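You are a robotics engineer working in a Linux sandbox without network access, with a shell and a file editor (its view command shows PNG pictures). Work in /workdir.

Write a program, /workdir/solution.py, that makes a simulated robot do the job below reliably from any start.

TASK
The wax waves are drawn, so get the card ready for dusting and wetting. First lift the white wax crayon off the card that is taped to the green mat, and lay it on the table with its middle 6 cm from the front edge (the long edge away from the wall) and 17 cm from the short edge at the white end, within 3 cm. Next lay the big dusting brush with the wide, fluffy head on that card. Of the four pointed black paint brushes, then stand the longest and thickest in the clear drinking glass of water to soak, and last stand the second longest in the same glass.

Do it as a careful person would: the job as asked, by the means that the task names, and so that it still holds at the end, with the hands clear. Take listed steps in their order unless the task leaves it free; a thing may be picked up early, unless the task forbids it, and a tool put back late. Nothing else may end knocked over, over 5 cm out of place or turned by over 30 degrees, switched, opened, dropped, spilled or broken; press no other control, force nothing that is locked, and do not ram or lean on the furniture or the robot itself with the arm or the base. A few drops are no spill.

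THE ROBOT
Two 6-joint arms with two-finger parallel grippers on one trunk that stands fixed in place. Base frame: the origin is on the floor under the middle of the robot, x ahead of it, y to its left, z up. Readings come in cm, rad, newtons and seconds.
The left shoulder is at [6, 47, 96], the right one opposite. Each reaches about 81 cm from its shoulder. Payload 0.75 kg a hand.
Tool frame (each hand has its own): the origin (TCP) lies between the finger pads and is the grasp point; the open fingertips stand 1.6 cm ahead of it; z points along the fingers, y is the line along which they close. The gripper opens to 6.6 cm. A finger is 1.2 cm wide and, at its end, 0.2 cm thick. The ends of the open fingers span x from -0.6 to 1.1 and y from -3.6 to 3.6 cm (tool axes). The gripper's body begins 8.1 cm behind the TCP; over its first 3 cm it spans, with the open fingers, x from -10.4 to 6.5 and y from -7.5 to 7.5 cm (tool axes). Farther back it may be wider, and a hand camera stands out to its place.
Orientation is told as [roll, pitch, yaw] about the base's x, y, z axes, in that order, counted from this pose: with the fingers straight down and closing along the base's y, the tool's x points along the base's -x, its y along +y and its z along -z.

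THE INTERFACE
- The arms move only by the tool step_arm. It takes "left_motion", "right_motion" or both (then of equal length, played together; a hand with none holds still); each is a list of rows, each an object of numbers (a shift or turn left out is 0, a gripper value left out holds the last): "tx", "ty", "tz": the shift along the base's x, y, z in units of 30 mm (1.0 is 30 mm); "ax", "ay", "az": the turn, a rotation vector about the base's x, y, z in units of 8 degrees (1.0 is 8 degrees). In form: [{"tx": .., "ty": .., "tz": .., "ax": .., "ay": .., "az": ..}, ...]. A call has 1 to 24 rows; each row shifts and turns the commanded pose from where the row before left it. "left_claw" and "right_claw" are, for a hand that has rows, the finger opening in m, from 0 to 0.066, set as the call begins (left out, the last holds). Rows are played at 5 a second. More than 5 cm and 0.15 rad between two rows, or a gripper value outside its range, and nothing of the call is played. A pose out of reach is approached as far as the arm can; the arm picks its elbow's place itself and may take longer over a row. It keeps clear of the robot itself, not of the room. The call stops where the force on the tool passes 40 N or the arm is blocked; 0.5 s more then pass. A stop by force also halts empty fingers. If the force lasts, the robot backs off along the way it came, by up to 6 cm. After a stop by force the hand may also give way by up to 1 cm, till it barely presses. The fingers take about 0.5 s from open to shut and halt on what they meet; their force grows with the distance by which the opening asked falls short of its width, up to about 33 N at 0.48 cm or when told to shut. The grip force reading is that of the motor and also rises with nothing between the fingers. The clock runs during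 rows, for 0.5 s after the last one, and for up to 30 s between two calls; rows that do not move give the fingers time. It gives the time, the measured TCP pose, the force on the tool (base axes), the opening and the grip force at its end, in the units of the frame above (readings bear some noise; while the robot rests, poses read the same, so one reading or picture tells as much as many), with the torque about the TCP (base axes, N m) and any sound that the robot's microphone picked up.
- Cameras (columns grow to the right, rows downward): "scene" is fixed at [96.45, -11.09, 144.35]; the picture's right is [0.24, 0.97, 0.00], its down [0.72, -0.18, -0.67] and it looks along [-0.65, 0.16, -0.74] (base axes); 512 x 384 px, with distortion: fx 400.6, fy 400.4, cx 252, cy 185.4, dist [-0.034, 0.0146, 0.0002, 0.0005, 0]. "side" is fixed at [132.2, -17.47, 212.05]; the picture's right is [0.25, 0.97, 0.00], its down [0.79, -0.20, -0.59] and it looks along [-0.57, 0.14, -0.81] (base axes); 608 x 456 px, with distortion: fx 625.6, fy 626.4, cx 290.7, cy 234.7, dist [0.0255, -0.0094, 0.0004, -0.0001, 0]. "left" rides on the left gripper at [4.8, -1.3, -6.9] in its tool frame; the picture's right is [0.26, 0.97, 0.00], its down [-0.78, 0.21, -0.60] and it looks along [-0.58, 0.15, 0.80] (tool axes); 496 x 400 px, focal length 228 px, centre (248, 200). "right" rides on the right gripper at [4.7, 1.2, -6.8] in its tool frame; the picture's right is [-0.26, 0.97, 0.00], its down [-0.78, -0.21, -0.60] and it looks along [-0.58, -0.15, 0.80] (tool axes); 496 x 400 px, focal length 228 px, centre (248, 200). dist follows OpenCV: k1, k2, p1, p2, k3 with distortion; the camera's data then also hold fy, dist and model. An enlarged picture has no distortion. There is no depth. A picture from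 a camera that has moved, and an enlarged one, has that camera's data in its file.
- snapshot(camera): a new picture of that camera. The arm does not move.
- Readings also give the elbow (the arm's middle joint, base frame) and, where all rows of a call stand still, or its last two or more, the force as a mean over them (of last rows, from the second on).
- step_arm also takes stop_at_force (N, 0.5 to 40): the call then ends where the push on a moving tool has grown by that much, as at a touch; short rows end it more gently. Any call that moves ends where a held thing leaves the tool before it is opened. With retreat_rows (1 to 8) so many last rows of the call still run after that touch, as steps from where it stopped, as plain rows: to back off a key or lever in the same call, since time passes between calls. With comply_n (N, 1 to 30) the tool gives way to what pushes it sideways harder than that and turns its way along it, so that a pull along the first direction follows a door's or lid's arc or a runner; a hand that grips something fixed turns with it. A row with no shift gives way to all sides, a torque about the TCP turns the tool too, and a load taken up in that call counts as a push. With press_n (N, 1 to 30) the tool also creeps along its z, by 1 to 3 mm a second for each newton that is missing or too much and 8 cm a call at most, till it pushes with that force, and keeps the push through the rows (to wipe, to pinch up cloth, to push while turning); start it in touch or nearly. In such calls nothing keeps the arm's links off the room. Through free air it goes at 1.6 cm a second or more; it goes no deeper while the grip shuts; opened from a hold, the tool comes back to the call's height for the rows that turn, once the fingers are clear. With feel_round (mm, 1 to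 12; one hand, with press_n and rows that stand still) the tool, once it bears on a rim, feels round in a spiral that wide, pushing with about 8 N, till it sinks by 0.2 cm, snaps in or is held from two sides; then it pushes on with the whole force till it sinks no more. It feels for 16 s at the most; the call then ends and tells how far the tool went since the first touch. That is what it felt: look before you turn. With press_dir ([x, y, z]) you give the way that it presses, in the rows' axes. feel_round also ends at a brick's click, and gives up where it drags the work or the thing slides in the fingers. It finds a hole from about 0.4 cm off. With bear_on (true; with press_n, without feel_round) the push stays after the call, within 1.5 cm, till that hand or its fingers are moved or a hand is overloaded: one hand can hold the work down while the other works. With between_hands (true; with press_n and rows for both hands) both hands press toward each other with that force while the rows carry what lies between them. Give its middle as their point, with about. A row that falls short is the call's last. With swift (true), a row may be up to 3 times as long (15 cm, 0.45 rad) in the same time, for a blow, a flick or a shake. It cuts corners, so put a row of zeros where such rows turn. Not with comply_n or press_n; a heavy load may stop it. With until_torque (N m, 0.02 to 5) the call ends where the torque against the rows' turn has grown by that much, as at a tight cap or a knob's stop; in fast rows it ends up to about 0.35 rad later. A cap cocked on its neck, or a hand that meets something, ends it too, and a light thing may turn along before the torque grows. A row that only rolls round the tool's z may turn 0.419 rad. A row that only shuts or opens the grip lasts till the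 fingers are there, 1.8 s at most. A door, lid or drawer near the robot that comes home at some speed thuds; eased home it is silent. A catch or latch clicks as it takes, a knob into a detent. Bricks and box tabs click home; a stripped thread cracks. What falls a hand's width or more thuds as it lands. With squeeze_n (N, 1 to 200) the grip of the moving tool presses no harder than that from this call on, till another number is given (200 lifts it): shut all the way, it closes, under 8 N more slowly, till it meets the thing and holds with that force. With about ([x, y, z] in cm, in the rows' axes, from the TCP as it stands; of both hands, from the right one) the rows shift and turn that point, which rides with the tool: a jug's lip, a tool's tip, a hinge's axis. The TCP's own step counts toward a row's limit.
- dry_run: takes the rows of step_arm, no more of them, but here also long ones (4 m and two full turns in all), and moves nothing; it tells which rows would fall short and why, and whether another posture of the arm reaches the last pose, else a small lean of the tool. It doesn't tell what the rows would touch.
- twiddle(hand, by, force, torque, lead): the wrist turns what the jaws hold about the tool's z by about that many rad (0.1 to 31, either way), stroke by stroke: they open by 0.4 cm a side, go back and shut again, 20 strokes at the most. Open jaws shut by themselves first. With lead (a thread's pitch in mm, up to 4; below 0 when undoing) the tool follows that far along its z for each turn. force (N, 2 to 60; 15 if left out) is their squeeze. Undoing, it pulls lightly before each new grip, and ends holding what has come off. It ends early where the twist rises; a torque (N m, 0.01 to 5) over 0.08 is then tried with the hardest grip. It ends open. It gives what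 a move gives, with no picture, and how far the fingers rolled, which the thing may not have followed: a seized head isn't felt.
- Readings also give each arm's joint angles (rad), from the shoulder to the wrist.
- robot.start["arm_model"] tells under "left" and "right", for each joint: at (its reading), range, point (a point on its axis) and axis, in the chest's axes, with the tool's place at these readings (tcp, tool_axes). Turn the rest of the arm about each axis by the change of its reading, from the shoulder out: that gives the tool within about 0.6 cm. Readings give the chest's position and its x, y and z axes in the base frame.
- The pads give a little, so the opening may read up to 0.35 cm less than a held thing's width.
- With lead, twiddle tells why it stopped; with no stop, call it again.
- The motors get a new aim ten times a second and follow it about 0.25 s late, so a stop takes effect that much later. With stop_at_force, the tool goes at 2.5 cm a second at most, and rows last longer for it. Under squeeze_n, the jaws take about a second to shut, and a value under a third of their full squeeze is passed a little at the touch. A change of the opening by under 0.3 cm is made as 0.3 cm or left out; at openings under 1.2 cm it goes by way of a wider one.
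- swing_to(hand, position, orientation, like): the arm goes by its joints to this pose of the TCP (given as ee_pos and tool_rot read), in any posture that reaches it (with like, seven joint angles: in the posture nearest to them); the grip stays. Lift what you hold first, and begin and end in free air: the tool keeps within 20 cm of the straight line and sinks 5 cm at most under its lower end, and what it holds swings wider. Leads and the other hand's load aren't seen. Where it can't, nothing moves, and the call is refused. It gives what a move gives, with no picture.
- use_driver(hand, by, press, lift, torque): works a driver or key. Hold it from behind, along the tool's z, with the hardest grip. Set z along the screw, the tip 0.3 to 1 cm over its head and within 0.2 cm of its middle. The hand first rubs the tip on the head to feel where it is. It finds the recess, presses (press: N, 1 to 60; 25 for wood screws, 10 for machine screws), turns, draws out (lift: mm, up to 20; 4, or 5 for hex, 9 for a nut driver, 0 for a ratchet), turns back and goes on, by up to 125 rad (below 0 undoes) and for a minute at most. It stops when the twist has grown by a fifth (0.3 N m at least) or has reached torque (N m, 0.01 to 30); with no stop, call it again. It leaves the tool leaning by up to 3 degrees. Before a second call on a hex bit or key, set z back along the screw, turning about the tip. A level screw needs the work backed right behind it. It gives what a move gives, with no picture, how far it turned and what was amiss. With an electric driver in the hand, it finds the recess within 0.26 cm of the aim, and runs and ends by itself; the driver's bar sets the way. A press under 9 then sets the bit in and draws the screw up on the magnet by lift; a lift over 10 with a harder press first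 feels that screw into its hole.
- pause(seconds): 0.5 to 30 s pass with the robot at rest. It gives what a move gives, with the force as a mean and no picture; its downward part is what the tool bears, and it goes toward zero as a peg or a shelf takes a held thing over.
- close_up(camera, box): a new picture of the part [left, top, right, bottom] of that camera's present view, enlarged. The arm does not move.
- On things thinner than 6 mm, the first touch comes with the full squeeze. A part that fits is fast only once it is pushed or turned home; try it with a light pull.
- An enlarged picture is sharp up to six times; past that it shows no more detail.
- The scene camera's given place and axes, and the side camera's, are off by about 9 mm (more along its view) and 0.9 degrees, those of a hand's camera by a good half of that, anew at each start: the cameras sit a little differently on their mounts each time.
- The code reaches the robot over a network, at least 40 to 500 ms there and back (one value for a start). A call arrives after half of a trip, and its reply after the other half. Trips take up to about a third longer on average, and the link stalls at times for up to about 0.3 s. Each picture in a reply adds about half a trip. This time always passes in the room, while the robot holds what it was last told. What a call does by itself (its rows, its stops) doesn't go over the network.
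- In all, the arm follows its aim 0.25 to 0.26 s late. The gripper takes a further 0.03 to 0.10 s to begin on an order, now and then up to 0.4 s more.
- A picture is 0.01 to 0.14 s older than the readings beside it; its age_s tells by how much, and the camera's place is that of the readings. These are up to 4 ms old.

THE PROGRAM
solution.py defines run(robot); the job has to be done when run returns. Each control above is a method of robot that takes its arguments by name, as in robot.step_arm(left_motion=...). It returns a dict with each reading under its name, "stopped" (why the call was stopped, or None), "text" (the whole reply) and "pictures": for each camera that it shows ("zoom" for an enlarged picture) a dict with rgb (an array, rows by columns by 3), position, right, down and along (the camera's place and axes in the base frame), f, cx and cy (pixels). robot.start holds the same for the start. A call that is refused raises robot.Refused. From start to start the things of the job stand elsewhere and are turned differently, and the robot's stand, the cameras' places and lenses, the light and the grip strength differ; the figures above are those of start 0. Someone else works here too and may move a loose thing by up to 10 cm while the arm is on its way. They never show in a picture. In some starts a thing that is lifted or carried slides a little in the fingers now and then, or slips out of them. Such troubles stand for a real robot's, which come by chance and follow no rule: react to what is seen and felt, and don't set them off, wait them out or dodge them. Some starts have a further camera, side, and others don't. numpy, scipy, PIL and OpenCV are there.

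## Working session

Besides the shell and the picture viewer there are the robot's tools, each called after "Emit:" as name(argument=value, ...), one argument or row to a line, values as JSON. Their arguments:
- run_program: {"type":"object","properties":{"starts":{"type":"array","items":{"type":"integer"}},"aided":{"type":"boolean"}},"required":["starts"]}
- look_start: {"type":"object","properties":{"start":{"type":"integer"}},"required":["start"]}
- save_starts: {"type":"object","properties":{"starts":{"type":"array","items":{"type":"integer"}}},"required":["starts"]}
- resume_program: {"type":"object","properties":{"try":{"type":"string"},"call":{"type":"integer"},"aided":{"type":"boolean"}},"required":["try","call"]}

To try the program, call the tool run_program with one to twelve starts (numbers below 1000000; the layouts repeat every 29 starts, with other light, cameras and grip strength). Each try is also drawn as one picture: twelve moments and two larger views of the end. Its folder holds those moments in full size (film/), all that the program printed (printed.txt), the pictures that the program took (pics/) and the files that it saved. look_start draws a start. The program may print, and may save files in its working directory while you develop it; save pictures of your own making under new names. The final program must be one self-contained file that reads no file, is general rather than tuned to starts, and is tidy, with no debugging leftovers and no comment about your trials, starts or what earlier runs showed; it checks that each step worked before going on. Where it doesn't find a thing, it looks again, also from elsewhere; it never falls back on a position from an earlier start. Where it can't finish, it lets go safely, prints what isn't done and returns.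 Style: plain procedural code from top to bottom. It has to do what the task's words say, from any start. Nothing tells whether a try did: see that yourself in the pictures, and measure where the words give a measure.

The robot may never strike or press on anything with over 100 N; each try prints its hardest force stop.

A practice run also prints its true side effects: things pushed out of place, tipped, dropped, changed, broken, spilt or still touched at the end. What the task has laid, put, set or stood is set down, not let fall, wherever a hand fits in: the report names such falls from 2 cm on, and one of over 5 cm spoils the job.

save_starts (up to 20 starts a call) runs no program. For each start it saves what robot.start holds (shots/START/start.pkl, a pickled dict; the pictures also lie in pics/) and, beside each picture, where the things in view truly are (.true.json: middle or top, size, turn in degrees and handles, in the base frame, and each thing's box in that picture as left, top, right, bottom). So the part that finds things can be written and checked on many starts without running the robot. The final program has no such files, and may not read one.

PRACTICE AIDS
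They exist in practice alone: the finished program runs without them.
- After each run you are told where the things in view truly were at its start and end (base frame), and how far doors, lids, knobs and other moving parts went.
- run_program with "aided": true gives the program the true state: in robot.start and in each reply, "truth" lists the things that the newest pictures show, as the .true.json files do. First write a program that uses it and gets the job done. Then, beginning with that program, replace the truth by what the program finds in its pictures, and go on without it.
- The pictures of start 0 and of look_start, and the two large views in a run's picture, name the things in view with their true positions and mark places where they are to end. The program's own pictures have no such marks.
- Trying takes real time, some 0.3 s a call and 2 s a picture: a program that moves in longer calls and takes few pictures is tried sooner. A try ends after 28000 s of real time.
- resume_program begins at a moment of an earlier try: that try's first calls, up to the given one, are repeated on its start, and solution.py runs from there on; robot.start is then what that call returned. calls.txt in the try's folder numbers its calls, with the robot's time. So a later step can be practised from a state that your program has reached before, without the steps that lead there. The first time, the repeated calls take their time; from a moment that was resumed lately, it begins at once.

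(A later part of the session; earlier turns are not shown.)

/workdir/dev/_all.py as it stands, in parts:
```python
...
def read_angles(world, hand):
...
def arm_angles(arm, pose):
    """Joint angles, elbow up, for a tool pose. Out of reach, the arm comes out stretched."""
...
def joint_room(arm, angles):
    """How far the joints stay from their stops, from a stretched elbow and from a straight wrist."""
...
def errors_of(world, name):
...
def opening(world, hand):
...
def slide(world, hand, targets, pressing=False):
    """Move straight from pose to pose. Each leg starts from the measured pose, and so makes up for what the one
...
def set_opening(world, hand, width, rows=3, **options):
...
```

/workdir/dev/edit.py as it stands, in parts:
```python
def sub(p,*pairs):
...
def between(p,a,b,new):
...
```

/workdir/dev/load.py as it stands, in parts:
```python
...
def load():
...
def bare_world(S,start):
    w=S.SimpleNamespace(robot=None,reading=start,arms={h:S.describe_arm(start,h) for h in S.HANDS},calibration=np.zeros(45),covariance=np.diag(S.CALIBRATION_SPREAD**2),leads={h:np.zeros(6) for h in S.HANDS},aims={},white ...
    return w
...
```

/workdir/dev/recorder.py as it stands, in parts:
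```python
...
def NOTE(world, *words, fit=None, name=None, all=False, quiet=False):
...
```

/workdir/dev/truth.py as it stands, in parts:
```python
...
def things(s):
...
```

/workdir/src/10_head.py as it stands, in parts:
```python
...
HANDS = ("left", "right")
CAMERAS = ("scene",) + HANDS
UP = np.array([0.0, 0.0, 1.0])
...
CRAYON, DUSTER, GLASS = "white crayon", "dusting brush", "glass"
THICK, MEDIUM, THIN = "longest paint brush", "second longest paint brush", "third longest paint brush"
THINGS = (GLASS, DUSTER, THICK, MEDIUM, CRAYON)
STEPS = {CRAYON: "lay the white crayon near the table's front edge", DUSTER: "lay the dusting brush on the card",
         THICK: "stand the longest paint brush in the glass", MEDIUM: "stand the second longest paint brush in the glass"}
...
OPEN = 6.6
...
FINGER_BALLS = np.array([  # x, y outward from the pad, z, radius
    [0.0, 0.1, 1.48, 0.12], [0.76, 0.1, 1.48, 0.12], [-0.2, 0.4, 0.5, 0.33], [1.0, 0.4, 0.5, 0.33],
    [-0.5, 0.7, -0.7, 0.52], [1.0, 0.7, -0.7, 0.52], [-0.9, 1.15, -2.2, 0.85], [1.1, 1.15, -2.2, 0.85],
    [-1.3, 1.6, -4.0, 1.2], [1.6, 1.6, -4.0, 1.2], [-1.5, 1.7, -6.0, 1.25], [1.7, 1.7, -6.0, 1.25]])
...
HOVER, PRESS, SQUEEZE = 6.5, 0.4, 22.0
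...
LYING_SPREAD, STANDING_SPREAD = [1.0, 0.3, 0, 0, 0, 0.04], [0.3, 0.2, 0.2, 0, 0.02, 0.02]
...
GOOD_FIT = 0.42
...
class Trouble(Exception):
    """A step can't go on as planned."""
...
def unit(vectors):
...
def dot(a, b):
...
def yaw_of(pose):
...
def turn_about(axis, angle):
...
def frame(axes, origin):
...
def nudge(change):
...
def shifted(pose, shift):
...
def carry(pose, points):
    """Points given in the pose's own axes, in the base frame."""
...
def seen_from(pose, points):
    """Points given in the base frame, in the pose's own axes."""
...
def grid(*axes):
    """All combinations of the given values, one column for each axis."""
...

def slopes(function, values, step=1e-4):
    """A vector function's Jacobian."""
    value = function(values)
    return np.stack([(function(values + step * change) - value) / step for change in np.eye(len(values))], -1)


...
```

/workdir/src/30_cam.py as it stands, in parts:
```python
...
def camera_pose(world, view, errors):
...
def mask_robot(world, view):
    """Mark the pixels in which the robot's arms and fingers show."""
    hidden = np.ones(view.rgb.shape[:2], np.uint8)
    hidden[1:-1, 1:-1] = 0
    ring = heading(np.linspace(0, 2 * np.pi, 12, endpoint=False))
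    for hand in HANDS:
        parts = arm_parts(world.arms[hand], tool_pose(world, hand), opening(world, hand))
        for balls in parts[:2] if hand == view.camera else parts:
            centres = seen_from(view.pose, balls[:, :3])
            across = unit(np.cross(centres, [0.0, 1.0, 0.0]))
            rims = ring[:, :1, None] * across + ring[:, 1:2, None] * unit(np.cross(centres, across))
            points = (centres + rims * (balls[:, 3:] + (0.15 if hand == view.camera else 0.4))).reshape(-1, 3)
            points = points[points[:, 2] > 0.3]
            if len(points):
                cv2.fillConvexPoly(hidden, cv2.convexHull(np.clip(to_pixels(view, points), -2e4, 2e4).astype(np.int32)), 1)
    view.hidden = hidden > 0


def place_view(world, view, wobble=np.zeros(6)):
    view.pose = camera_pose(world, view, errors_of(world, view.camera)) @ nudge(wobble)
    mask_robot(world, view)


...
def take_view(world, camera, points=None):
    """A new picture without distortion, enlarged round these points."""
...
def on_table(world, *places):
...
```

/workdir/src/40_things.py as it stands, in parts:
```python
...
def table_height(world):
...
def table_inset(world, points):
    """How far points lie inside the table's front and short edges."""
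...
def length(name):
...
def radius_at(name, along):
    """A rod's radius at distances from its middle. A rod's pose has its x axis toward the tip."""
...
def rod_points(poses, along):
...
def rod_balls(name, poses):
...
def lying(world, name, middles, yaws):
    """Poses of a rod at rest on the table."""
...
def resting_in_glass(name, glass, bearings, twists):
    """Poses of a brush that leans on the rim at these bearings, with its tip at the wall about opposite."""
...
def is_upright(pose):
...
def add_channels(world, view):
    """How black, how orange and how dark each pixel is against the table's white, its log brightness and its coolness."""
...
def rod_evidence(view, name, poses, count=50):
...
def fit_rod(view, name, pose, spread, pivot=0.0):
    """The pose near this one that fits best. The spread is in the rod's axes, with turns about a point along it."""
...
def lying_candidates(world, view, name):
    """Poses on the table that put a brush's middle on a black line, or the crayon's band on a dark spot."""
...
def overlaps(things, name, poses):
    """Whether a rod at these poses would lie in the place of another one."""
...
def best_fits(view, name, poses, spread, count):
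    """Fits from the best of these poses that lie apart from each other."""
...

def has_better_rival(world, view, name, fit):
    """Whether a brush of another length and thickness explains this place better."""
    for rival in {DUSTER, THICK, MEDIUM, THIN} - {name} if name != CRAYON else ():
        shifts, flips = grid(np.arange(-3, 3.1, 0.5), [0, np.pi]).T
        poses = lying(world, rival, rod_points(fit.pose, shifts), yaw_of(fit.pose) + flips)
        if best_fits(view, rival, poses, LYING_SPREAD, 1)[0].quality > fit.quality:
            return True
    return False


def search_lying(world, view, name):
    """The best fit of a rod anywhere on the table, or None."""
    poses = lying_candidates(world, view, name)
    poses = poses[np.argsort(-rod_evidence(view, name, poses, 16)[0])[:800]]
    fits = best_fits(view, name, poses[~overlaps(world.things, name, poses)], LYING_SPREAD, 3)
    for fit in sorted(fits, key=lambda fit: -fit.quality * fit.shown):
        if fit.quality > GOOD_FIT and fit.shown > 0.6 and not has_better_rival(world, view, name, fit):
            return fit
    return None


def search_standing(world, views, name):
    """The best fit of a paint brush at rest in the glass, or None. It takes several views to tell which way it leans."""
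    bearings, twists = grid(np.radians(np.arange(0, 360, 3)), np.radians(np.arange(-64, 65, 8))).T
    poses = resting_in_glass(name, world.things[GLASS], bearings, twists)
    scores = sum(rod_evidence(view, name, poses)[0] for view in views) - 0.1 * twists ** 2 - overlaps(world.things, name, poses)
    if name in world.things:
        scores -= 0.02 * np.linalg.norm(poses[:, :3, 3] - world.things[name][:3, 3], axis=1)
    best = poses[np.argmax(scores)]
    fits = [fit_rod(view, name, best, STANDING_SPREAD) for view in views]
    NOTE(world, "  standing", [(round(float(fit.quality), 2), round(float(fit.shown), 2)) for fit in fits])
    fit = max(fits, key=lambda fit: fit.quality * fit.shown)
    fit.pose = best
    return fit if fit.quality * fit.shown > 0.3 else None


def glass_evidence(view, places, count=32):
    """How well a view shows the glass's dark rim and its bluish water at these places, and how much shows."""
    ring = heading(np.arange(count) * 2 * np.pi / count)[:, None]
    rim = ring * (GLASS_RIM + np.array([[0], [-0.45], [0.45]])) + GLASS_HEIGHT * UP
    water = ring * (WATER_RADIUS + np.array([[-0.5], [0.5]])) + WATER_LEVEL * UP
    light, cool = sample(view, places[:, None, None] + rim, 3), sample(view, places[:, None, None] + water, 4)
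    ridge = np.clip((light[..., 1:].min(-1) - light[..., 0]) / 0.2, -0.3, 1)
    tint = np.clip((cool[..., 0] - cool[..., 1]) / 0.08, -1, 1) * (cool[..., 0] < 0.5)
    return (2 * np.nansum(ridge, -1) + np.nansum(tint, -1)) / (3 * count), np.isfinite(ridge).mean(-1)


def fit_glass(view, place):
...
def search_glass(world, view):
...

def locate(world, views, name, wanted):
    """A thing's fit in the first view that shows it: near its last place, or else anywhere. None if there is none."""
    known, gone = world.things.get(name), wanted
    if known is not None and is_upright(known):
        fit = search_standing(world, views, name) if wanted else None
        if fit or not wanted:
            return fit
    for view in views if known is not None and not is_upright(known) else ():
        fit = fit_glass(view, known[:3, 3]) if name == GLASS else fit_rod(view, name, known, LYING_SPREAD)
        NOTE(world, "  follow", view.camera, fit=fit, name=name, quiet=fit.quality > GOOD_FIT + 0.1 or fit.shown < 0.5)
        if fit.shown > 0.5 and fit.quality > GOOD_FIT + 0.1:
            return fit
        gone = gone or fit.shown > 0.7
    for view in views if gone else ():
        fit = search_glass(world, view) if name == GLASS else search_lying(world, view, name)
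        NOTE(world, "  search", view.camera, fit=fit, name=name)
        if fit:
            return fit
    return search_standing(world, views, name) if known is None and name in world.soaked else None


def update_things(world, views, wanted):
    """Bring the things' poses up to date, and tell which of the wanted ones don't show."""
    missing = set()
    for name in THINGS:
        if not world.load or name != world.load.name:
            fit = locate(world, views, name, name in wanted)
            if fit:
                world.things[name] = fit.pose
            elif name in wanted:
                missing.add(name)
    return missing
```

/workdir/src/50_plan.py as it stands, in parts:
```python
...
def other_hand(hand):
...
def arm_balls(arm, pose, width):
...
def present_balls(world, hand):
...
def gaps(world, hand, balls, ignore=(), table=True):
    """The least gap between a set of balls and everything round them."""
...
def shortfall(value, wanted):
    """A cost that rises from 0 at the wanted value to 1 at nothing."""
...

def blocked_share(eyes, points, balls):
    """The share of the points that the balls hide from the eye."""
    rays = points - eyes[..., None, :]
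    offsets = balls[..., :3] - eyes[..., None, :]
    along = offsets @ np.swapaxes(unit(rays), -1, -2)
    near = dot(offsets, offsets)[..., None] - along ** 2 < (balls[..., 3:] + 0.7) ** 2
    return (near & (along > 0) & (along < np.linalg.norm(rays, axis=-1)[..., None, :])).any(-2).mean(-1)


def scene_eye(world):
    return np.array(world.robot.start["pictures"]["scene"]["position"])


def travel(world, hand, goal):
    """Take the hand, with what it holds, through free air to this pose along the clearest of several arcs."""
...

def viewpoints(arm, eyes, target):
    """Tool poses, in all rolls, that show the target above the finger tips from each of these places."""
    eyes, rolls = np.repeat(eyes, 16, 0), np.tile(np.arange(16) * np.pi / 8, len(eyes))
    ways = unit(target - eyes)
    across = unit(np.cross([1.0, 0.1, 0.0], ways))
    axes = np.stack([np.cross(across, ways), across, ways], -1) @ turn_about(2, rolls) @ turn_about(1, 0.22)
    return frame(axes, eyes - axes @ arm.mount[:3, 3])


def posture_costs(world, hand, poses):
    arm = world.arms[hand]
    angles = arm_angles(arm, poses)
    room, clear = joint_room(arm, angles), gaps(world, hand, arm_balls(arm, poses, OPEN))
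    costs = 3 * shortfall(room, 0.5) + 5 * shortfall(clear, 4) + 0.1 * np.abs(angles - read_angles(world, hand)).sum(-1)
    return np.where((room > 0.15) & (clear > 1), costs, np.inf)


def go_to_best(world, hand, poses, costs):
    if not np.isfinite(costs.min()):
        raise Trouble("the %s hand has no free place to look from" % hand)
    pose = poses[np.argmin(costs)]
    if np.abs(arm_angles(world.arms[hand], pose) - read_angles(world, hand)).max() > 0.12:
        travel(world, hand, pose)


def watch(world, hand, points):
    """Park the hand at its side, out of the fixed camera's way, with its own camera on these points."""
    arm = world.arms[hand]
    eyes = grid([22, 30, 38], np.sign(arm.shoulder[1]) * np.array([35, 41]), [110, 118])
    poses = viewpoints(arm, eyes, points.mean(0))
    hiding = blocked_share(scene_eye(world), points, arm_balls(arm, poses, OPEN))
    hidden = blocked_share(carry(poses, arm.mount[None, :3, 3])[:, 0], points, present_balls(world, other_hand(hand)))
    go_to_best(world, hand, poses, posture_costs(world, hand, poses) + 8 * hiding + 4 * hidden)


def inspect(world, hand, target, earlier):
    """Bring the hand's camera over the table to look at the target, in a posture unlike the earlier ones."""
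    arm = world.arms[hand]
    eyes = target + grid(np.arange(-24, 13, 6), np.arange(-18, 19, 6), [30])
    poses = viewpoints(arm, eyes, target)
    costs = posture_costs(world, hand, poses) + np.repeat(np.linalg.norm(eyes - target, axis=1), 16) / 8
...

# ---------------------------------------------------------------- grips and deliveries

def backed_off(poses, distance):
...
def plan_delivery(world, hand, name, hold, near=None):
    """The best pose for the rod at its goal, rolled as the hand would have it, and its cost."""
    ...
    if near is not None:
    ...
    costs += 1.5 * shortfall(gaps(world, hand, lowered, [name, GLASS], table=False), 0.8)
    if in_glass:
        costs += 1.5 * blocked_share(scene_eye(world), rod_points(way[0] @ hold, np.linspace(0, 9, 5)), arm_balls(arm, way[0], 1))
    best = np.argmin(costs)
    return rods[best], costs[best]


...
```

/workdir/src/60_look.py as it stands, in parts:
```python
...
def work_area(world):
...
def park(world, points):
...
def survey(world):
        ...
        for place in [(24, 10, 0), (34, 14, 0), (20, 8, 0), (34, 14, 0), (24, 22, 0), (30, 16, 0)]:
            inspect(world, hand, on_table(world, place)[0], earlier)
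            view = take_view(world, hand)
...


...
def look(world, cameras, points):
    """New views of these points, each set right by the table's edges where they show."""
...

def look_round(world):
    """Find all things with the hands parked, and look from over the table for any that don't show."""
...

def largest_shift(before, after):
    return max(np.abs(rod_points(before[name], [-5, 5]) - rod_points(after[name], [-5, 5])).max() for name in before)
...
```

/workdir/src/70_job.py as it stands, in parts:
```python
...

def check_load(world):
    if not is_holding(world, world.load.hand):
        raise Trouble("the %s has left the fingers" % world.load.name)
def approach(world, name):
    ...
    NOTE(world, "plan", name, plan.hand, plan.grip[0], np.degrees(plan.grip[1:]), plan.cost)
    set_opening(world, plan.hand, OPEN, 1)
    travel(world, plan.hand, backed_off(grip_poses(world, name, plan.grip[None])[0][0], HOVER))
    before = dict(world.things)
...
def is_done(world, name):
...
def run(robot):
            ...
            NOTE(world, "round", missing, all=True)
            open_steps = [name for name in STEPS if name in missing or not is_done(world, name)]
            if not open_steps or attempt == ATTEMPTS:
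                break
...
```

View /workdir/dev/m1.png

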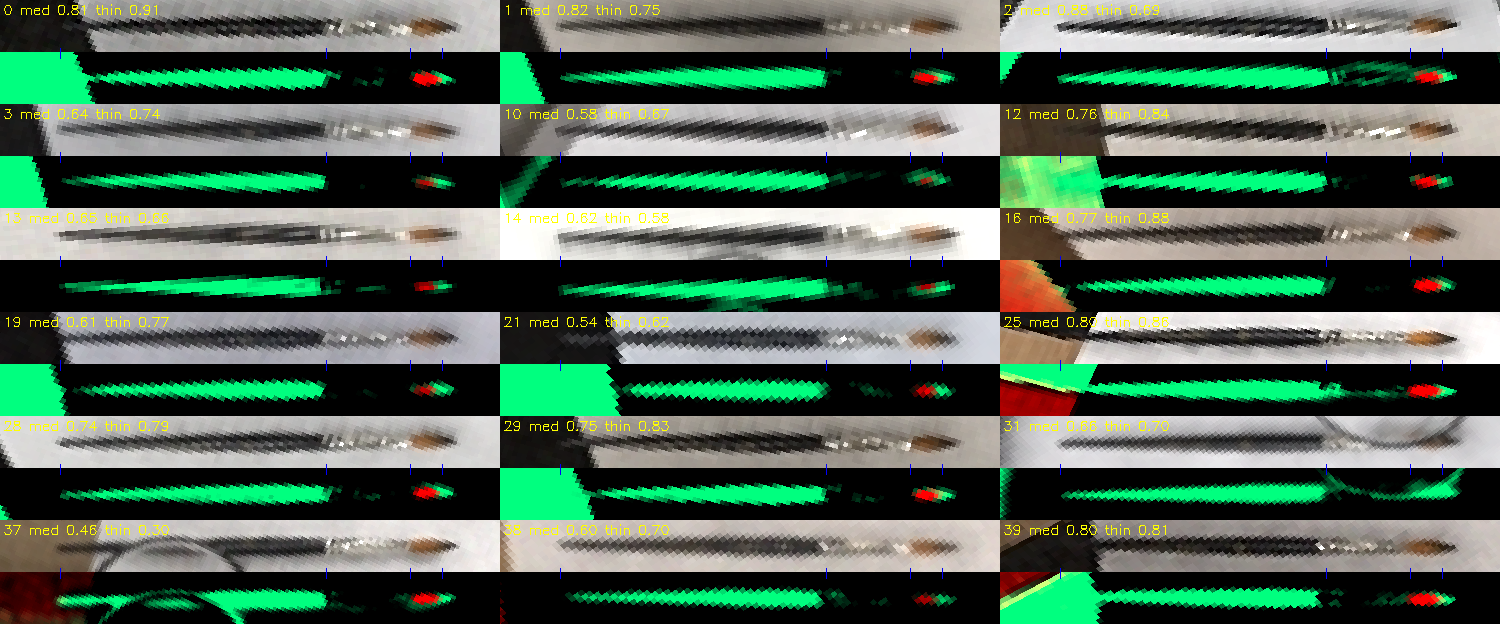

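```bash
cd /workdir && export OPENBLAS_NUM_THREADS=1 && python - <<'E'
import sys; sys.path.insert(0,'dev')
from edit import *
sub('src/30_cam.py',('''    view.pose = camera_pose(world, view, errors_of(world, view.camera)) @ nudge(wobble)
''','''    view.pose, view.wobble = camera_pose(world, view, errors_of(world, view.camera)) @ nudge(wobble), wobble
'''))
between('src/40_things.py','def has_better_rival','def glass_evidence','''def has_better_rival(world, view, name, fit):
    """Whether a brush of another size explains this place better. A smaller one must do so clearly."""
    for rival in {DUSTER, THICK, MEDIUM, THIN} - {name} if name != CRAYON else ():
        shifts, flips = grid(np.arange(-3, 3.1, 0.5), [0, np.pi]).T
        poses = lying(world, rival, rod_points(fit.pose, shifts), yaw_of(fit.pose) + flips)
        quality = best_fits(view, rival, poses, LYING_SPREAD, 1)[0].quality
        NOTE(world, "  rival", name[:14], rival[:14], fit.quality, quality, quiet=quality < fit.quality - 0.15)
        if quality > fit.quality + 0.12 * (radius_at(rival, 0) < radius_at(name, 0)):
            return True
    return False


def closer_view(world, view, points):
    closer = take_view(world, view.camera, points)
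    place_view(world, closer, view.wobble)
    add_channels(world, closer)
    return closer


def search_lying(world, view, name):
    """The best fit of a rod anywhere on the table that a closer look bears out, or None."""
    poses = lying_candidates(world, view, name)
    poses = poses[np.argsort(-rod_evidence(view, name, poses, 16)[0])[:800]]
    fits = best_fits(view, name, poses[~overlaps(world.things, name, poses)], LYING_SPREAD, 3)
    for fit in sorted(fits, key=lambda fit: -fit.quality * fit.shown):
        if fit.quality > GOOD_FIT - 0.1 and fit.shown > 0.6:
            closer = closer_view(world, view, rod_points(fit.pose, np.array([-0.7, 0.7]) * length(name)))
            fit = fit_rod(closer, name, fit.pose, LYING_SPREAD)
            if fit.quality > GOOD_FIT and not has_better_rival(world, closer, name, fit):
                return fit
            NOTE(world, "  refused", view.camera, fit=fit, name=name)
    return None


def search_standing(world, view, name):
    """The best fit of a paint brush at rest in the glass, clear of the other one's picture; or None."""
    bearings, twists = grid(np.radians(np.arange(0, 360, 3)), np.radians(np.arange(-64, 65, 8))).T
    poses = resting_in_glass(name, world.things[GLASS], bearings, twists)
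    scores = rod_evidence(view, name, poses)[0] - 0.1 * twists ** 2
    for other, pose in world.things.items():
        if other == name and is_upright(pose):
            scores -= 0.02 * np.linalg.norm(poses[:, :3, 3] - pose[:3, 3], axis=1)
        elif other == THICK and is_upright(pose):
            scores -= blocked_share(view.pose[:3, 3], rod_points(poses, np.arange(-9, 3)), rod_balls(other, pose), 0)
    best = poses[np.argmax(scores)]
    fit = fit_rod(view, name, best, STANDING_SPREAD)
    NOTE(world, "  standing", view.camera, fit=SimpleNamespace(pose=best, quality=fit.quality, shown=fit.shown), name=name)
    return best if fit.quality * fit.shown > 0.3 else None


''')
between('src/40_things.py','def locate',None,'''def locate(world, views, name, wanted):
    """A thing's pose on the table in the first view that shows it, near its last place or else anywhere; or None."""
    known, gone = world.things.get(name), wanted
    for view in views if known is not None and not is_upright(known) else ():
        fit = fit_glass(view, known[:3, 3]) if name == GLASS else fit_rod(view, name, known, LYING_SPREAD)
        NOTE(world, "  follow", view.camera, fit=fit, name=name, quiet=fit.quality > GOOD_FIT + 0.1 or fit.shown < 0.5)
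        if fit.shown > 0.5 and fit.quality > GOOD_FIT + 0.1:
            return fit.pose
        gone = gone or fit.shown > 0.7
    for view in views if gone else ():
        fit = search_glass(world, view) if name == GLASS else search_lying(world, view, name)
        NOTE(world, "  search", view.camera, fit=fit, name=name)
        if fit:
            return fit.pose
    return None


def soaking(world):
    return {name for name, pose in world.things.items() if is_upright(pose)}


def update_things(world, views, wanted):
    """Bring the poses of the things on the table up to date, and tell which of the wanted ones don't show."""
    missing = set(wanted)
    for name in THINGS:
        pose = None if world.load and name == world.load.name else locate(world, views, name, name in wanted)
        if pose is not None:
            for brush in soaking(world) if name == GLASS else ():
                world.things[brush] = shifted(world.things[brush], (pose - world.things[GLASS])[:3, 3])
            world.things[name] = pose
            missing.discard(name)
    return missing


''')
s=open('src/50_plan.py').read(); a=s.index('def blocked_share'); b=s.index('def scene_eye'); s=s[:a]+s[b:]; open('src/50_plan.py','w').write(s)
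sub('src/10_head.py',('''def slopes(''','''def blocked_share(eyes, points, balls, margin=0.7):
    """The share of the points that lie on one line of sight with any of the balls (x, y, z, radius) before them."""
    rays = points - eyes[..., None, :]
    offsets = balls[..., :3] - eyes[..., None, :]
    along = offsets @ np.swapaxes(unit(rays), -1, -2)
    near = dot(offsets, offsets)[..., None] - along ** 2 < (balls[..., 3:] + margin) ** 2
    return (near & (along > 0) & (along < np.linalg.norm(rays, axis=-1)[..., None, :] + 12 * (margin == 0))).any(-2).mean(-1)


def slopes('''))
between('src/50_plan.py','def viewpoints','# ---------------------------------------------------------------- grips','''def viewpoints(arm, eyes, target):
    """Tool poses, in all rolls, that bring the target over or between the finger tips as seen from each of these places."""
    eye, roll, tilt = grid(np.arange(len(eyes)), np.arange(16) * np.pi / 8, [0.22, 0.42]).T
    eyes = eyes[eye.astype(int)]
    ways = unit(target - eyes)
    across = unit(np.cross([1.0, 0.1, 0.0], ways))
    axes = np.stack([np.cross(across, ways), across, ways], -1) @ turn_about(2, roll) @ turn_about(1, tilt)
    poses = frame(axes, eyes - axes @ arm.mount[:3, 3])
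    return poses[joint_room(arm, arm_angles(arm, poses)) > 0.15]


def viewing_costs(world, hand, poses, points):
    """The costs of a cramped posture, of a long way to it and of points that the hand's camera would not see."""
    arm = world.arms[hand]
    angles, cameras, balls = arm_angles(arm, poses), poses @ arm.mount, arm_balls(arm, poses, OPEN)
    local, clear = seen_from(cameras, points), gaps(world, hand, balls)
    unseen = np.any(np.abs(local[..., :2]) > local[..., 2:] * [1.0, 0.8], -1).mean(-1)
    for cover in (balls[:, :2 * len(FINGER_BALLS)], present_balls(world, other_hand(hand))):
        unseen += blocked_share(cameras[:, :3, 3], points, cover)
    costs = 3 * shortfall(joint_room(arm, angles), 0.5) + 5 * shortfall(clear, 4) + 4 * unseen
    return np.where(clear > 1, costs + 0.1 * np.abs(angles - read_angles(world, hand)).sum(-1), np.inf)


def watch(world, hand, points):
    """Park the hand at its side, open and out of the fixed camera's way, with its own camera on these points."""
    arm = world.arms[hand]
    poses = viewpoints(arm, grid([22, 30, 38], np.sign(arm.shoulder[1]) * np.array([35, 41]), [110, 118]), points.mean(0))
    costs = viewing_costs(world, hand, poses, points) + 8 * blocked_share(scene_eye(world), points, arm_balls(arm, poses, OPEN))
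    if not np.isfinite(costs.min()):
        raise Trouble("the %s hand has no free place to wait in" % hand)
    if np.abs(arm_angles(arm, poses[np.argmin(costs)]) - read_angles(world, hand)).max() > 0.12:
        travel(world, hand, poses[np.argmin(costs)])
    if opening(world, hand) < OPEN - 0.5:
        set_opening(world, hand, OPEN, 1)


def inspect(world, hands, points, earlier):
    """Bring one of these hands over the table, to see the points against its white in a posture unlike the earlier ones."""
    target, options = points.mean(0), []
    for hand in hands:
        arm = world.arms[hand]
        poses = viewpoints(arm, target + grid(np.arange(-24, 19, 6), np.arange(-18, 19, 6), [30]), target)
        eyes = carry(poses, arm.mount[None, :3, 3])
        behind = eyes + (points - eyes) * (eyes[..., 2:] - table_height(world)) / (eyes[..., 2:] - points[:, 2:])
        costs = viewing_costs(world, hand, poses, points) + np.linalg.norm(eyes[:, 0] - target, axis=1) / 8
        costs += 5 * (table_inset(world, behind) < 1).mean(-1)
        for angles in earlier[hand]:
            costs += 4 * shortfall(np.linalg.norm((arm_angles(arm, poses) - angles) * [2, 2, 1.5, 1.5, 1.5, 0.7], axis=1), 3)
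        options += [(cost, hand, pose) for cost, pose in zip(costs, poses) if np.isfinite(cost)]
    if not options:
        raise Trouble("there is no free place to look from")
    _, hand, pose = min(options, key=lambda option: option[0])
    travel(world, hand, pose)
    earlier[hand].append(read_angles(world, hand))
    return hand


''')
sub('src/60_look.py',('''    for hand in HANDS:
        earlier, on_fingers, on_site = [], False, 0
''','''    earlier = {hand: [] for hand in HANDS}
    for hand in HANDS:
        on_fingers, on_site = False, 0
'''),("inspect(world, hand, on_table(world, place)[0], earlier)","inspect(world, [hand], on_table(world, place), earlier)"))
between('src/60_look.py','def look_round','def largest_shift','''def look_in_glass(world, brushes, earlier):
    """Which of these paint brushes a look from over the glass shows standing in it."""
    points = world.things[GLASS][:3, 3] + grid([0], [0], [1, 5, 9, 13, 17])
    points = np.concatenate([rod_points(world.things[name], np.arange(-10, 11, 4)) for name in soaking(world)] or [points])
    hand, found = inspect(world, HANDS, points, earlier), set()
    view = look(world, [hand], None)[0]
    for name in (THICK, MEDIUM):
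        pose = search_standing(world, view, name) if name in brushes else None
        if pose is not None:
            world.things[name] = pose
            found.add(name)
    watch(world, hand, work_area(world))
    return found


def look_round(world):
    """Find all things with the hands parked, look from elsewhere for any that don't show, and tell which are missing."""
    area, earlier, in_glass = work_area(world), {hand: [] for hand in HANDS}, soaking(world)
    park(world, area)
    missing = update_things(world, look(world, CAMERAS, np.r_[area, area[:14] + 9 * UP]), set(THINGS) - in_glass) | in_glass
    for place in [(12, 12, 0), (36, 16, 0), (16, 36, 0), (24, 8, 0)]:
        if missing & in_glass or missing & world.handled and GLASS in world.things:
            missing -= look_in_glass(world, missing, earlier)
        if not missing:
            break
        hand = inspect(world, HANDS, on_table(world, place), earlier)
        missing = update_things(world, look(world, ["scene", hand], None), missing)
        watch(world, hand, area)
    return missing


''')
sub('src/60_look.py',("        if missing & in_glass or missing & world.handled and GLASS in world.things:","        if missing & world.handled & {THICK, MEDIUM}:"))
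sub('src/70_job.py',("    set_opening(world, plan.hand, OPEN, 1)\n",""),
("    if in_glass:\n        world.soaked.add(name)\n",""),("soaked=set()","handled=set()"),
("    check_load(world)\n    slide(world, hand, [backed_off(pose, HOVER)], pressing=True)","    world.handled.add(name)\n    check_load(world)\n    slide(world, hand, [backed_off(pose, HOVER)], pressing=True)"),
('''            open_steps = [name for name in STEPS if name in missing or not is_done(world, name)]
''','''            open_steps = [name for name in STEPS if name not in world.things or not is_done(world, name)]
'''))
sub('dev/load.py',("soaked=set()","handled=set()"))
E
dev/build.sh
```

```text
1511 solution.py
```

Emit:
run_program(
  starts=[0,1,3,4],
  aided=true,
)

```text
start 0: the program ran to its end; ended at 424 s after 192 calls; force stops 0; side effects: none; picture: runs/012_start0/film.png
truly, at the start (base frame, cm): white wax crayon middle [60.6, -7.0, 76.7], turned 124.0 degrees; front of the craft table top [85.2, -35.0, 76.0], turned -45.0 degrees; soft dusting brush middle [49.5, -1.4, 77.0], turned 45.0 degrees; watercolour card middle [62.0, -7.2, 76.2], turned -45.0 degrees; thick paint brush middle [53.1, 14.8, 76.6], turned -45.0 degrees; brush glass top [31.0, 10.0, 77.2], turned -166.0 degrees; medium paint brush middle [39.6, 4.1, 76.4], turned 48.0 degrees; brush glass middle [31.0, 10.0, 80.6], turned -166.0 degrees; bottom-edge tape strip middle [57.1, -12.0, 76.2], turned -45.0 degrees; left-edge tape strip middle [58.3, -3.2, 76.3], turned -135.0 degrees; flat greeting card middle [64.3, 19.1, 76.0], turned -48.0 degrees; small craft mat middle [62.2, -7.1, 76.1], turned -45.0 degrees; right-edge tape strip middle [66.0, -10.9, 76.3], turned -134.0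 degrees; top-edge tape strip middle [66.9, -2.3, 76.2], turned -45.0 degrees; hello stamp middle [70.0, 38.9, 77.3], turned -57.0 degrees
truly, at the end (base frame, cm): white wax crayon middle [39.8, -0.3, 76.4], turned -130.0 degrees; front of the craft table top [85.2, -35.0, 76.0], turned -45.0 degrees; soft dusting brush middle [60.1, -9.6, 77.3], turned 45.0 degrees; watercolour card middle [62.1, -7.1, 76.2], turned -45.0 degrees; thick paint brush middle [27.5, 10.8, 86.2], turned -11.0 degrees; brush glass top [31.0, 10.0, 77.2], turned -166.0 degrees; medium paint brush middle [33.8, 8.6, 85.2], turned 166.0 degrees; wiping cloth middle [41.8, 67.0, 88.3], its own corners [[27.5, 67.3, 88.3], [41.0, 52.9, 88.3], [55.5, 66.5, 88.4], [42.0, 80.9, 88.3]], 100% lying open; brush glass middle [31.0, 10.0, 80.6], turned -166.0 degrees
Trying again, as the white crayon has left the fingers.
The job is done.
cpu 66.3 pictures 72

start 1: the program ran to its end; ended at 395 s after 197 calls; force stops 0; side effects: none; picture: runs/012_start1/film.png
truly, at the start (base frame, cm): white wax crayon middle [60.6, -7.0, 76.7], turned 124.0 degrees; front of the craft table top [85.2, -35.0, 76.0], turned -45.0 degrees; soft dusting brush middle [50.4, -2.5, 77.0], turned 49.0 degrees; watercolour card middle [62.0, -7.1, 76.2], turned -45.0 degrees; thick paint brush middle [54.9, 14.9, 76.6], turned 136.0 degrees; brush glass top [41.7, 10.6, 77.2], turned -39.0 degrees; medium paint brush middle [44.2, 2.9, 76.4], turned 44.0 degrees; brush glass middle [41.7, 10.6, 80.6], turned -39.0 degrees; bottom-edge tape strip middle [57.1, -12.0, 76.2], turned -45.0 degrees; left-edge tape strip middle [58.3, -3.2, 76.3], turned -135.0 degrees; small craft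 mat middle [62.2, -7.0, 76.1], turned -45.0 degrees; right-edge tape strip middle [66.0, -10.9, 76.3], turned -134.0 degrees; top-edge tape strip middle [66.9, -2.2, 76.2], turned -45.0 degrees; flat greeting card middle [64.3, 19.1, 76.0], turned -48.0 degrees
truly, at the end (base frame, cm): white wax crayon middle [39.0, 1.8, 76.4], turned 41.0 degrees; front of the craft table top [85.2, -35.0, 76.0], turned -45.0 degrees; soft dusting brush middle [59.4, -9.5, 77.3], turned 45.0 degrees; watercolour card middle [61.4, -7.2, 76.2], turned -45.0 degrees; thick paint brush middle [44.9, 12.4, 86.2], turned -147.0 degrees; brush glass top [41.7, 10.6, 77.2], turned -39.0 degrees; medium paint brush middle [38.7, 10.0, 85.1], turned 21.0 degrees; brush glass middle [41.7, 10.6, 80.6], turned -39.0 degrees
Trying again, as something has moved while the hand was on its way.
Trying again, as something has moved while the hand was on its way.
Trying again, as the second longest paint brush has left the fingers.
Trying again, as something has moved while the hand was on its way.
The job is done.
cpu 80.5 pictures 87

start 3: the program ran to its end; ended at 279 s after 149 calls; force stops 0; side effects: none; picture: runs/012_start3/film.png
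truly, at the start (base frame, cm): white wax crayon middle [60.6, -7.0, 76.7], turned 124.0 degrees; front of the craft table top [85.2, -35.0, 76.0], turned -45.0 degrees; soft dusting brush middle [49.5, -1.4, 77.0], turned 45.0 degrees; watercolour card middle [62.0, -7.2, 76.2], turned -45.0 degrees; thick paint brush middle [53.1, 14.8, 76.6], turned -45.0 degrees; brush glass top [38.3, 14.7, 77.2], turned 54.0 degrees; medium paint brush middle [40.9, 5.7, 76.4], turned 49.0 degrees; brush glass middle [38.3, 14.7, 80.6], turned 54.0 degrees; bottom-edge tape strip middle [57.1, -12.0, 76.2], turned -45.0 degrees; left-edge tape strip middle [58.3, -3.2, 76.3], turned -135.0 degrees; small craft mat middle [62.2, -7.1, 76.1], turned -45.0 degrees; flat greeting card middle [64.3, 19.1, 76.0], turned -48.0 degrees; right-edge tape strip middle [66.0, -10.9, 76.3], turned -134.0 degrees; top-edge tape strip middle [66.9, -2.3, 76.2], turned -45.0 degrees
truly, at the end (base frame, cm): white wax crayon middle [41.0, 0.7, 76.4], turned 49.0 degrees; front of the craft table top [85.2, -35.0, 76.0], turned -45.0 degrees; soft dusting brush middle [58.4, -10.6, 77.3], turned 44.0 degrees; watercolour card middle [61.4, -7.1, 76.2], turned -45.0 degrees; thick paint brush middle [40.5, 17.7, 86.2], turned -120.0 degrees; brush glass top [38.3, 14.7, 77.2], turned 55.0 degrees; medium paint brush middle [39.1, 17.6, 85.1], turned -116.0 degrees; brush glass middle [38.3, 14.7, 80.6], turned 55.0 degrees; wiping cloth middle [41.8, 67.0, 88.3], its own corners [[27.5, 67.3, 88.3], [41.0, 52.9, 88.3], [55.5, 66.5, 88.4], [42.0, 80.9, 88.3]], 100% lying open
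The job is done.
cpu 42.1 pictures 55

start 4: the program ran to its end; ended at 299 s after 146 calls; force stops 0; side effects: none; picture: runs/012_start4/film.png
truly, at the start (base frame, cm): white wax crayon middle [37.9, -17.8, 76.7], turned 79.0 degrees; front of the craft table top [35.5, -55.0, 76.0], turned -90.0 degrees; soft dusting brush middle [34.0, -9.1, 77.0], turned -4.0 degrees; watercolour card middle [38.8, -18.9, 76.2], turned -90.0 degrees; thick paint brush middle [48.0, 2.9, 76.6], turned -90.0 degrees; brush glass top [33.6, 15.7, 77.2], turned -80.0 degrees; medium paint brush middle [33.7, 0.5, 76.4], turned -174.0 degrees; brush glass middle [33.6, 15.7, 80.6], turned -80.0 degrees; bottom-edge tape strip middle [31.8, -18.9, 76.2], turned -90.0 degrees; left-edge tape strip middle [39.0, -13.5, 76.3], turned 180.0 degrees; small craft mat middle [39.0, -19.0, 76.1], turned -90.0 degrees; right-edge tape strip middle [38.9, -24.4, 76.3], turned -179.0 degrees; top-edge tape strip middle [45.7, -18.9, 76.2], turned -90.0 degrees; flat greeting card middle [59.0, -2.0, 76.0], turned -93.0 degrees
truly, at the end (base frame, cm): white wax crayon middle [28.9, 4.1, 76.4], turned 0.0 degrees; soft dusting brush middle [38.4, -18.3, 77.2], turned -1.0 degrees; watercolour card middle [39.8, -18.2, 76.2], turned -90.0 degrees; thick paint brush middle [36.1, 18.4, 86.2], turned -138.0 degrees; brush glass top [33.6, 15.7, 77.2], turned -80.0 degrees; medium paint brush middle [36.4, 16.8, 85.1], turned -144.0 degrees; brush glass middle [33.6, 15.7, 80.6], turned -80.0 degrees; bottom-edge tape strip middle [32.9, -18.1, 76.2], turned -90.0 degrees; right-edge tape strip middle [39.9, -23.6, 76.3], turned -180.0 degrees; small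 craft mat middle [40.0, -18.2, 76.1], turned -90.0 degrees
The job is done.
cpu 42.5 pictures 54
```

```bash
cd /workdir && cat > dev/n.sh <<'E'
#!/bin/bash
# n.sh run [from] [to]: notes without the lists
cut -c1-150 /workdir/runs/$1/notes.txt | sed 's/(rod axes)//; s/  */ /g; s/\[ /[/g' | grep -v "^ " | sed -n "${2:-1},${3:-400}p"
E
chmod +x dev/n.sh; dev/n.sh 012_start0 | grep -v "leg.*off \[-\?0\.[0-2][0-9]* -\?0\.[0-2][0-9]* -\?0\.[0-2]" | head -75
```

```text
[6 v2 17s] calibrate left 38 48 3.59
[19 v6 54s] calibrate right 38 48 13.18
[22 v7 65s] calibrate right 38 48 5.92
[24 v8 68s] calibrate right 32 48 5.54
[30 v12 77s] search scene glass q 0.84 shown 1.00 err [-0.31 -0.07 0. ]
[31 v13 77s] rival dusting brush longest paint 0.68 0.89
[31 v13 77s] refused scene dusting brush q 0.68 shown 1.00 err [-6.91 14.37 0.35] yaw -43.7/45.0 pitch 2.9/3
[32 v14 77s] search scene dusting brush q 0.67 shown 1.00 err [-0.04 -0.35 0.09] yaw 45.0/45.0 pitch 2.9/3
[33 v15 77s] search scene longest paint q 0.87 shown 1.00 err [0.03 0.22 -0.05] yaw -44.8/-45.0 pitch -0.0/0
[34 v16 77s] rival second longest third longest 0.83 0.79
[34 v16 77s] search scene second longest q 0.83 shown 1.00 err [-0.06 -0.04 0.01] yaw 48.1/48.0 pitch 0.6/1
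[35 v17 77s] search scene white crayon q 1.00 shown 1.00 err [-0.57 -0.19 -0.08] yaw 124.3/124.0 pitch 0.0/0
[35 v17 77s] round set()
[35 v17 77s] plan white crayon right -1.0 [10. -30. 0.] 8.25
[39 v19 96s] own white crayon q 0.49 shown 1.00 err [-0.34 0.15 -0.1 ] yaw 123.6/124.0 pitch 0.0/0
[43 v19 103s] leg right off [0.28 0.1 0.93] turn [0.44 -0.72 -0.04]
[44 v19 104s] shut right off [0.52 0.48 0.65] 0.0 25.9
Trying again, as the white crayon has left the fingers.
[45 v19 107s] leg right off [-0.49 -0.05 -1.76] turn [-0.9 1.53 0.35]
[51 v23 113s] search scene white crayon q 1.04 shown 1.00 err [0.54 -0.21 -0.08] yaw -54.3/125.0 pitch 0.0/38
[51 v23 113s] round set()
[51 v23 113s] plan white crayon right -1.0 [10. 30. 0.] 8.45
[55 v25 129s] own white crayon q 0.22 shown 1.00 err [1.08 0.29 -0.08] yaw -53.9/125.0 pitch 0.0/38
[59 v25 137s] leg right off [0.24 0.23 0.93] turn [0.55 -0.75 0.13]
[60 v25 139s] shut right off [0.45 0.25 0.24] 0.73 19.9
[61 v25 142s] leg right off [0.08 -0.04 -0.75] turn [-0.45 0.3 0.03]
[65 v28 147s] calibrate right 37 50 0.38
[69 v28 155s] leg right off [0.11 0.08 0.62] turn [0.34 -0.27 0.09]
[69 v28 155s] release white crayon q 0.00 shown 0.00 err [0.83 0.08 0.23] yaw 49.9/-130.0 pitch 0.4/31
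[71 v28 160s] leg right off [-0. 0.21 -0.33] turn [-0.7 0.39 0.46]
[76 v31 166s] round set()
[76 v31 166s] plan dusting brush right -2.0 [28. 0. 0.] 2.16
[79 v33 174s] own dusting brush q 0.54 shown 1.00 err [0.42 -0.13 0.05] yaw 45.1/45.0 pitch 2.9/3
[81 v33 180s] leg right off [-0.14 -0.37 -0.11] turn [-0.22 -0.17 -0.13]
[83 v33 182s] leg right off [0.05 0.11 0.56] turn [0.65 -0.27 -0.23]
[84 v33 184s] shut right off [0.58 0.26 0.22] 1.77 19.4
[85 v33 187s] leg right off [0.11 -0.03 -0.41] turn [-0.06 -0.01 -0.23]
[90 v36 194s] leg right off [0.06 -0. -0.05] turn [0.08 0.17 0.21]
[92 v36 197s] leg right off [-0.04 0. 0.07] turn [-0.15 0.11 -0.26]
[93 v36 198s] leg right off [0.23 0.21 0.8 ] turn [0.51 -0.63 -0.19]
[93 v36 198s] release dusting brush q 0.00 shown 0.00 err [0.94 -0.03 0.27] yaw 45.2/46.0 pitch 3.7/9
[95 v36 203s] leg right off [0.11 0.1 -0.42] turn [-0.1 0.15 0.18]
[100 v39 209s] round set()
[100 v39 209s] plan longest paint brush left -2.5 [20. 0. 0.] 0.49
[104 v41 219s] calibrate left 65 82 3.18
[104 v41 219s] own longest paint q 0.79 shown 0.91 err [1.11 0.25 -0.08] yaw -45.6/-45.0 pitch -0.0/0
[108 v41 227s] leg left off [0.09 0.01 0.77] turn [-0.69 -0.47 0.63]
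[109 v41 229s] shut left off [0.54 -0.16 0.37] 1.01 19.5
[117 v46 239s] hold scene -1.5 0.0 longest paint q 0.56 shown 0.51 err [-0.18 -0.21 0.11] yaw -11.5/-12.0 pitch -59.9/69
[117 v46 239s] hold right -1.5 0.0 longest paint q 0.89 shown 0.71 err [0.31 -0.05 0.05] yaw -13.8/-12.0 pitch -60.9/69
[117 v46 239s] assumed longest paint q 0.00 shown 0.00 err [1.38 -0.23 -0.08] yaw -10.8/-12.0 pitch -60.3/69
[121 v46 250s] release longest paint q 0.00 shown 0.00 err [0.27 0.01 0.12] yaw -14.7/-13.0 pitch -60.2/69
[123 v46 255s] leg left off [-0. -0.08 -0.16] turn [-0.25 0.3 -0.03]
[131 v50 267s] standing left longest paint q 0.27 shown 1.00 err [-0.07 -0.27 -0.11] yaw -11.5/-9.0 pitch -53.3/60
[135 v52 276s] search scene longest paint none
[135 v52 276s] search right longest paint none
[139 v53 294s] standing left longest paint q 0.04 shown 1.00 err [0.03 -0.31 0.03] yaw -11.6/-9.0 pitch -53.3/60
[144 v55 306s] search scene longest paint none
[144 v55 306s] search right longest paint none
[147 v56 318s] standing right longest paint q 0.29 shown 1.00 err [-0.07 0.36 -0.04] yaw -5.7/-9.0 pitch -53.7/60
[151 v58 327s] search scene longest paint none
[151 v58 327s] search left longest paint none
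[155 v59 344s] standing left longest paint q 0.28 shown 1.00 err [0.1 -0.17 0.06] yaw -10.5/-9.0 pitch -53.1/60
[159 v61 352s] search scene longest paint none
[159 v61 352s] search left longest paint none
[160 v61 359s] round {'longest paint brush'}
[160 v61 359s] plan second longest paint brush right -5.0 [20. 0. 0.] 1.65
[163 v63 364s] own second longest q 0.80 shown 1.00 err [0.15 -0.1 -0.03] yaw 48.1/48.0 pitch 0.6/1
[165 v63 369s] leg right off [0.11 -0.32 0.04] turn [-0.61 -0.15 -0.23]
[167 v63 372s] leg right off [0.07 0.1 0.54] turn [0.36 -0.15 0.23]
[168 v63 374s] shut right off [0.46 0.42 0.17] 0.6 20.4
[177 v68 386s] hold scene 0.0 0.0 second longest q 0.21 shown 0.53 err [0.5 0.4 0.31] yaw 162.7/168.0 pitch -62.4/65
[177 v68 386s] hold left -0.5 0.0 second longest q 0.84 shown 0.82 err [0.15 0.14 0.07] yaw 168.5/168.0 pitch -63.1/65
[177 v68 386s] assumed second longest q 0.00 shown 0.00 err [0.51 0.04 0.1 ] yaw 168.8/168.0 pitch -62.1/65
[178 v68 391s] leg right off [0.02 0.04 -0.65] turn [-0.85 0.22 0.15]
```

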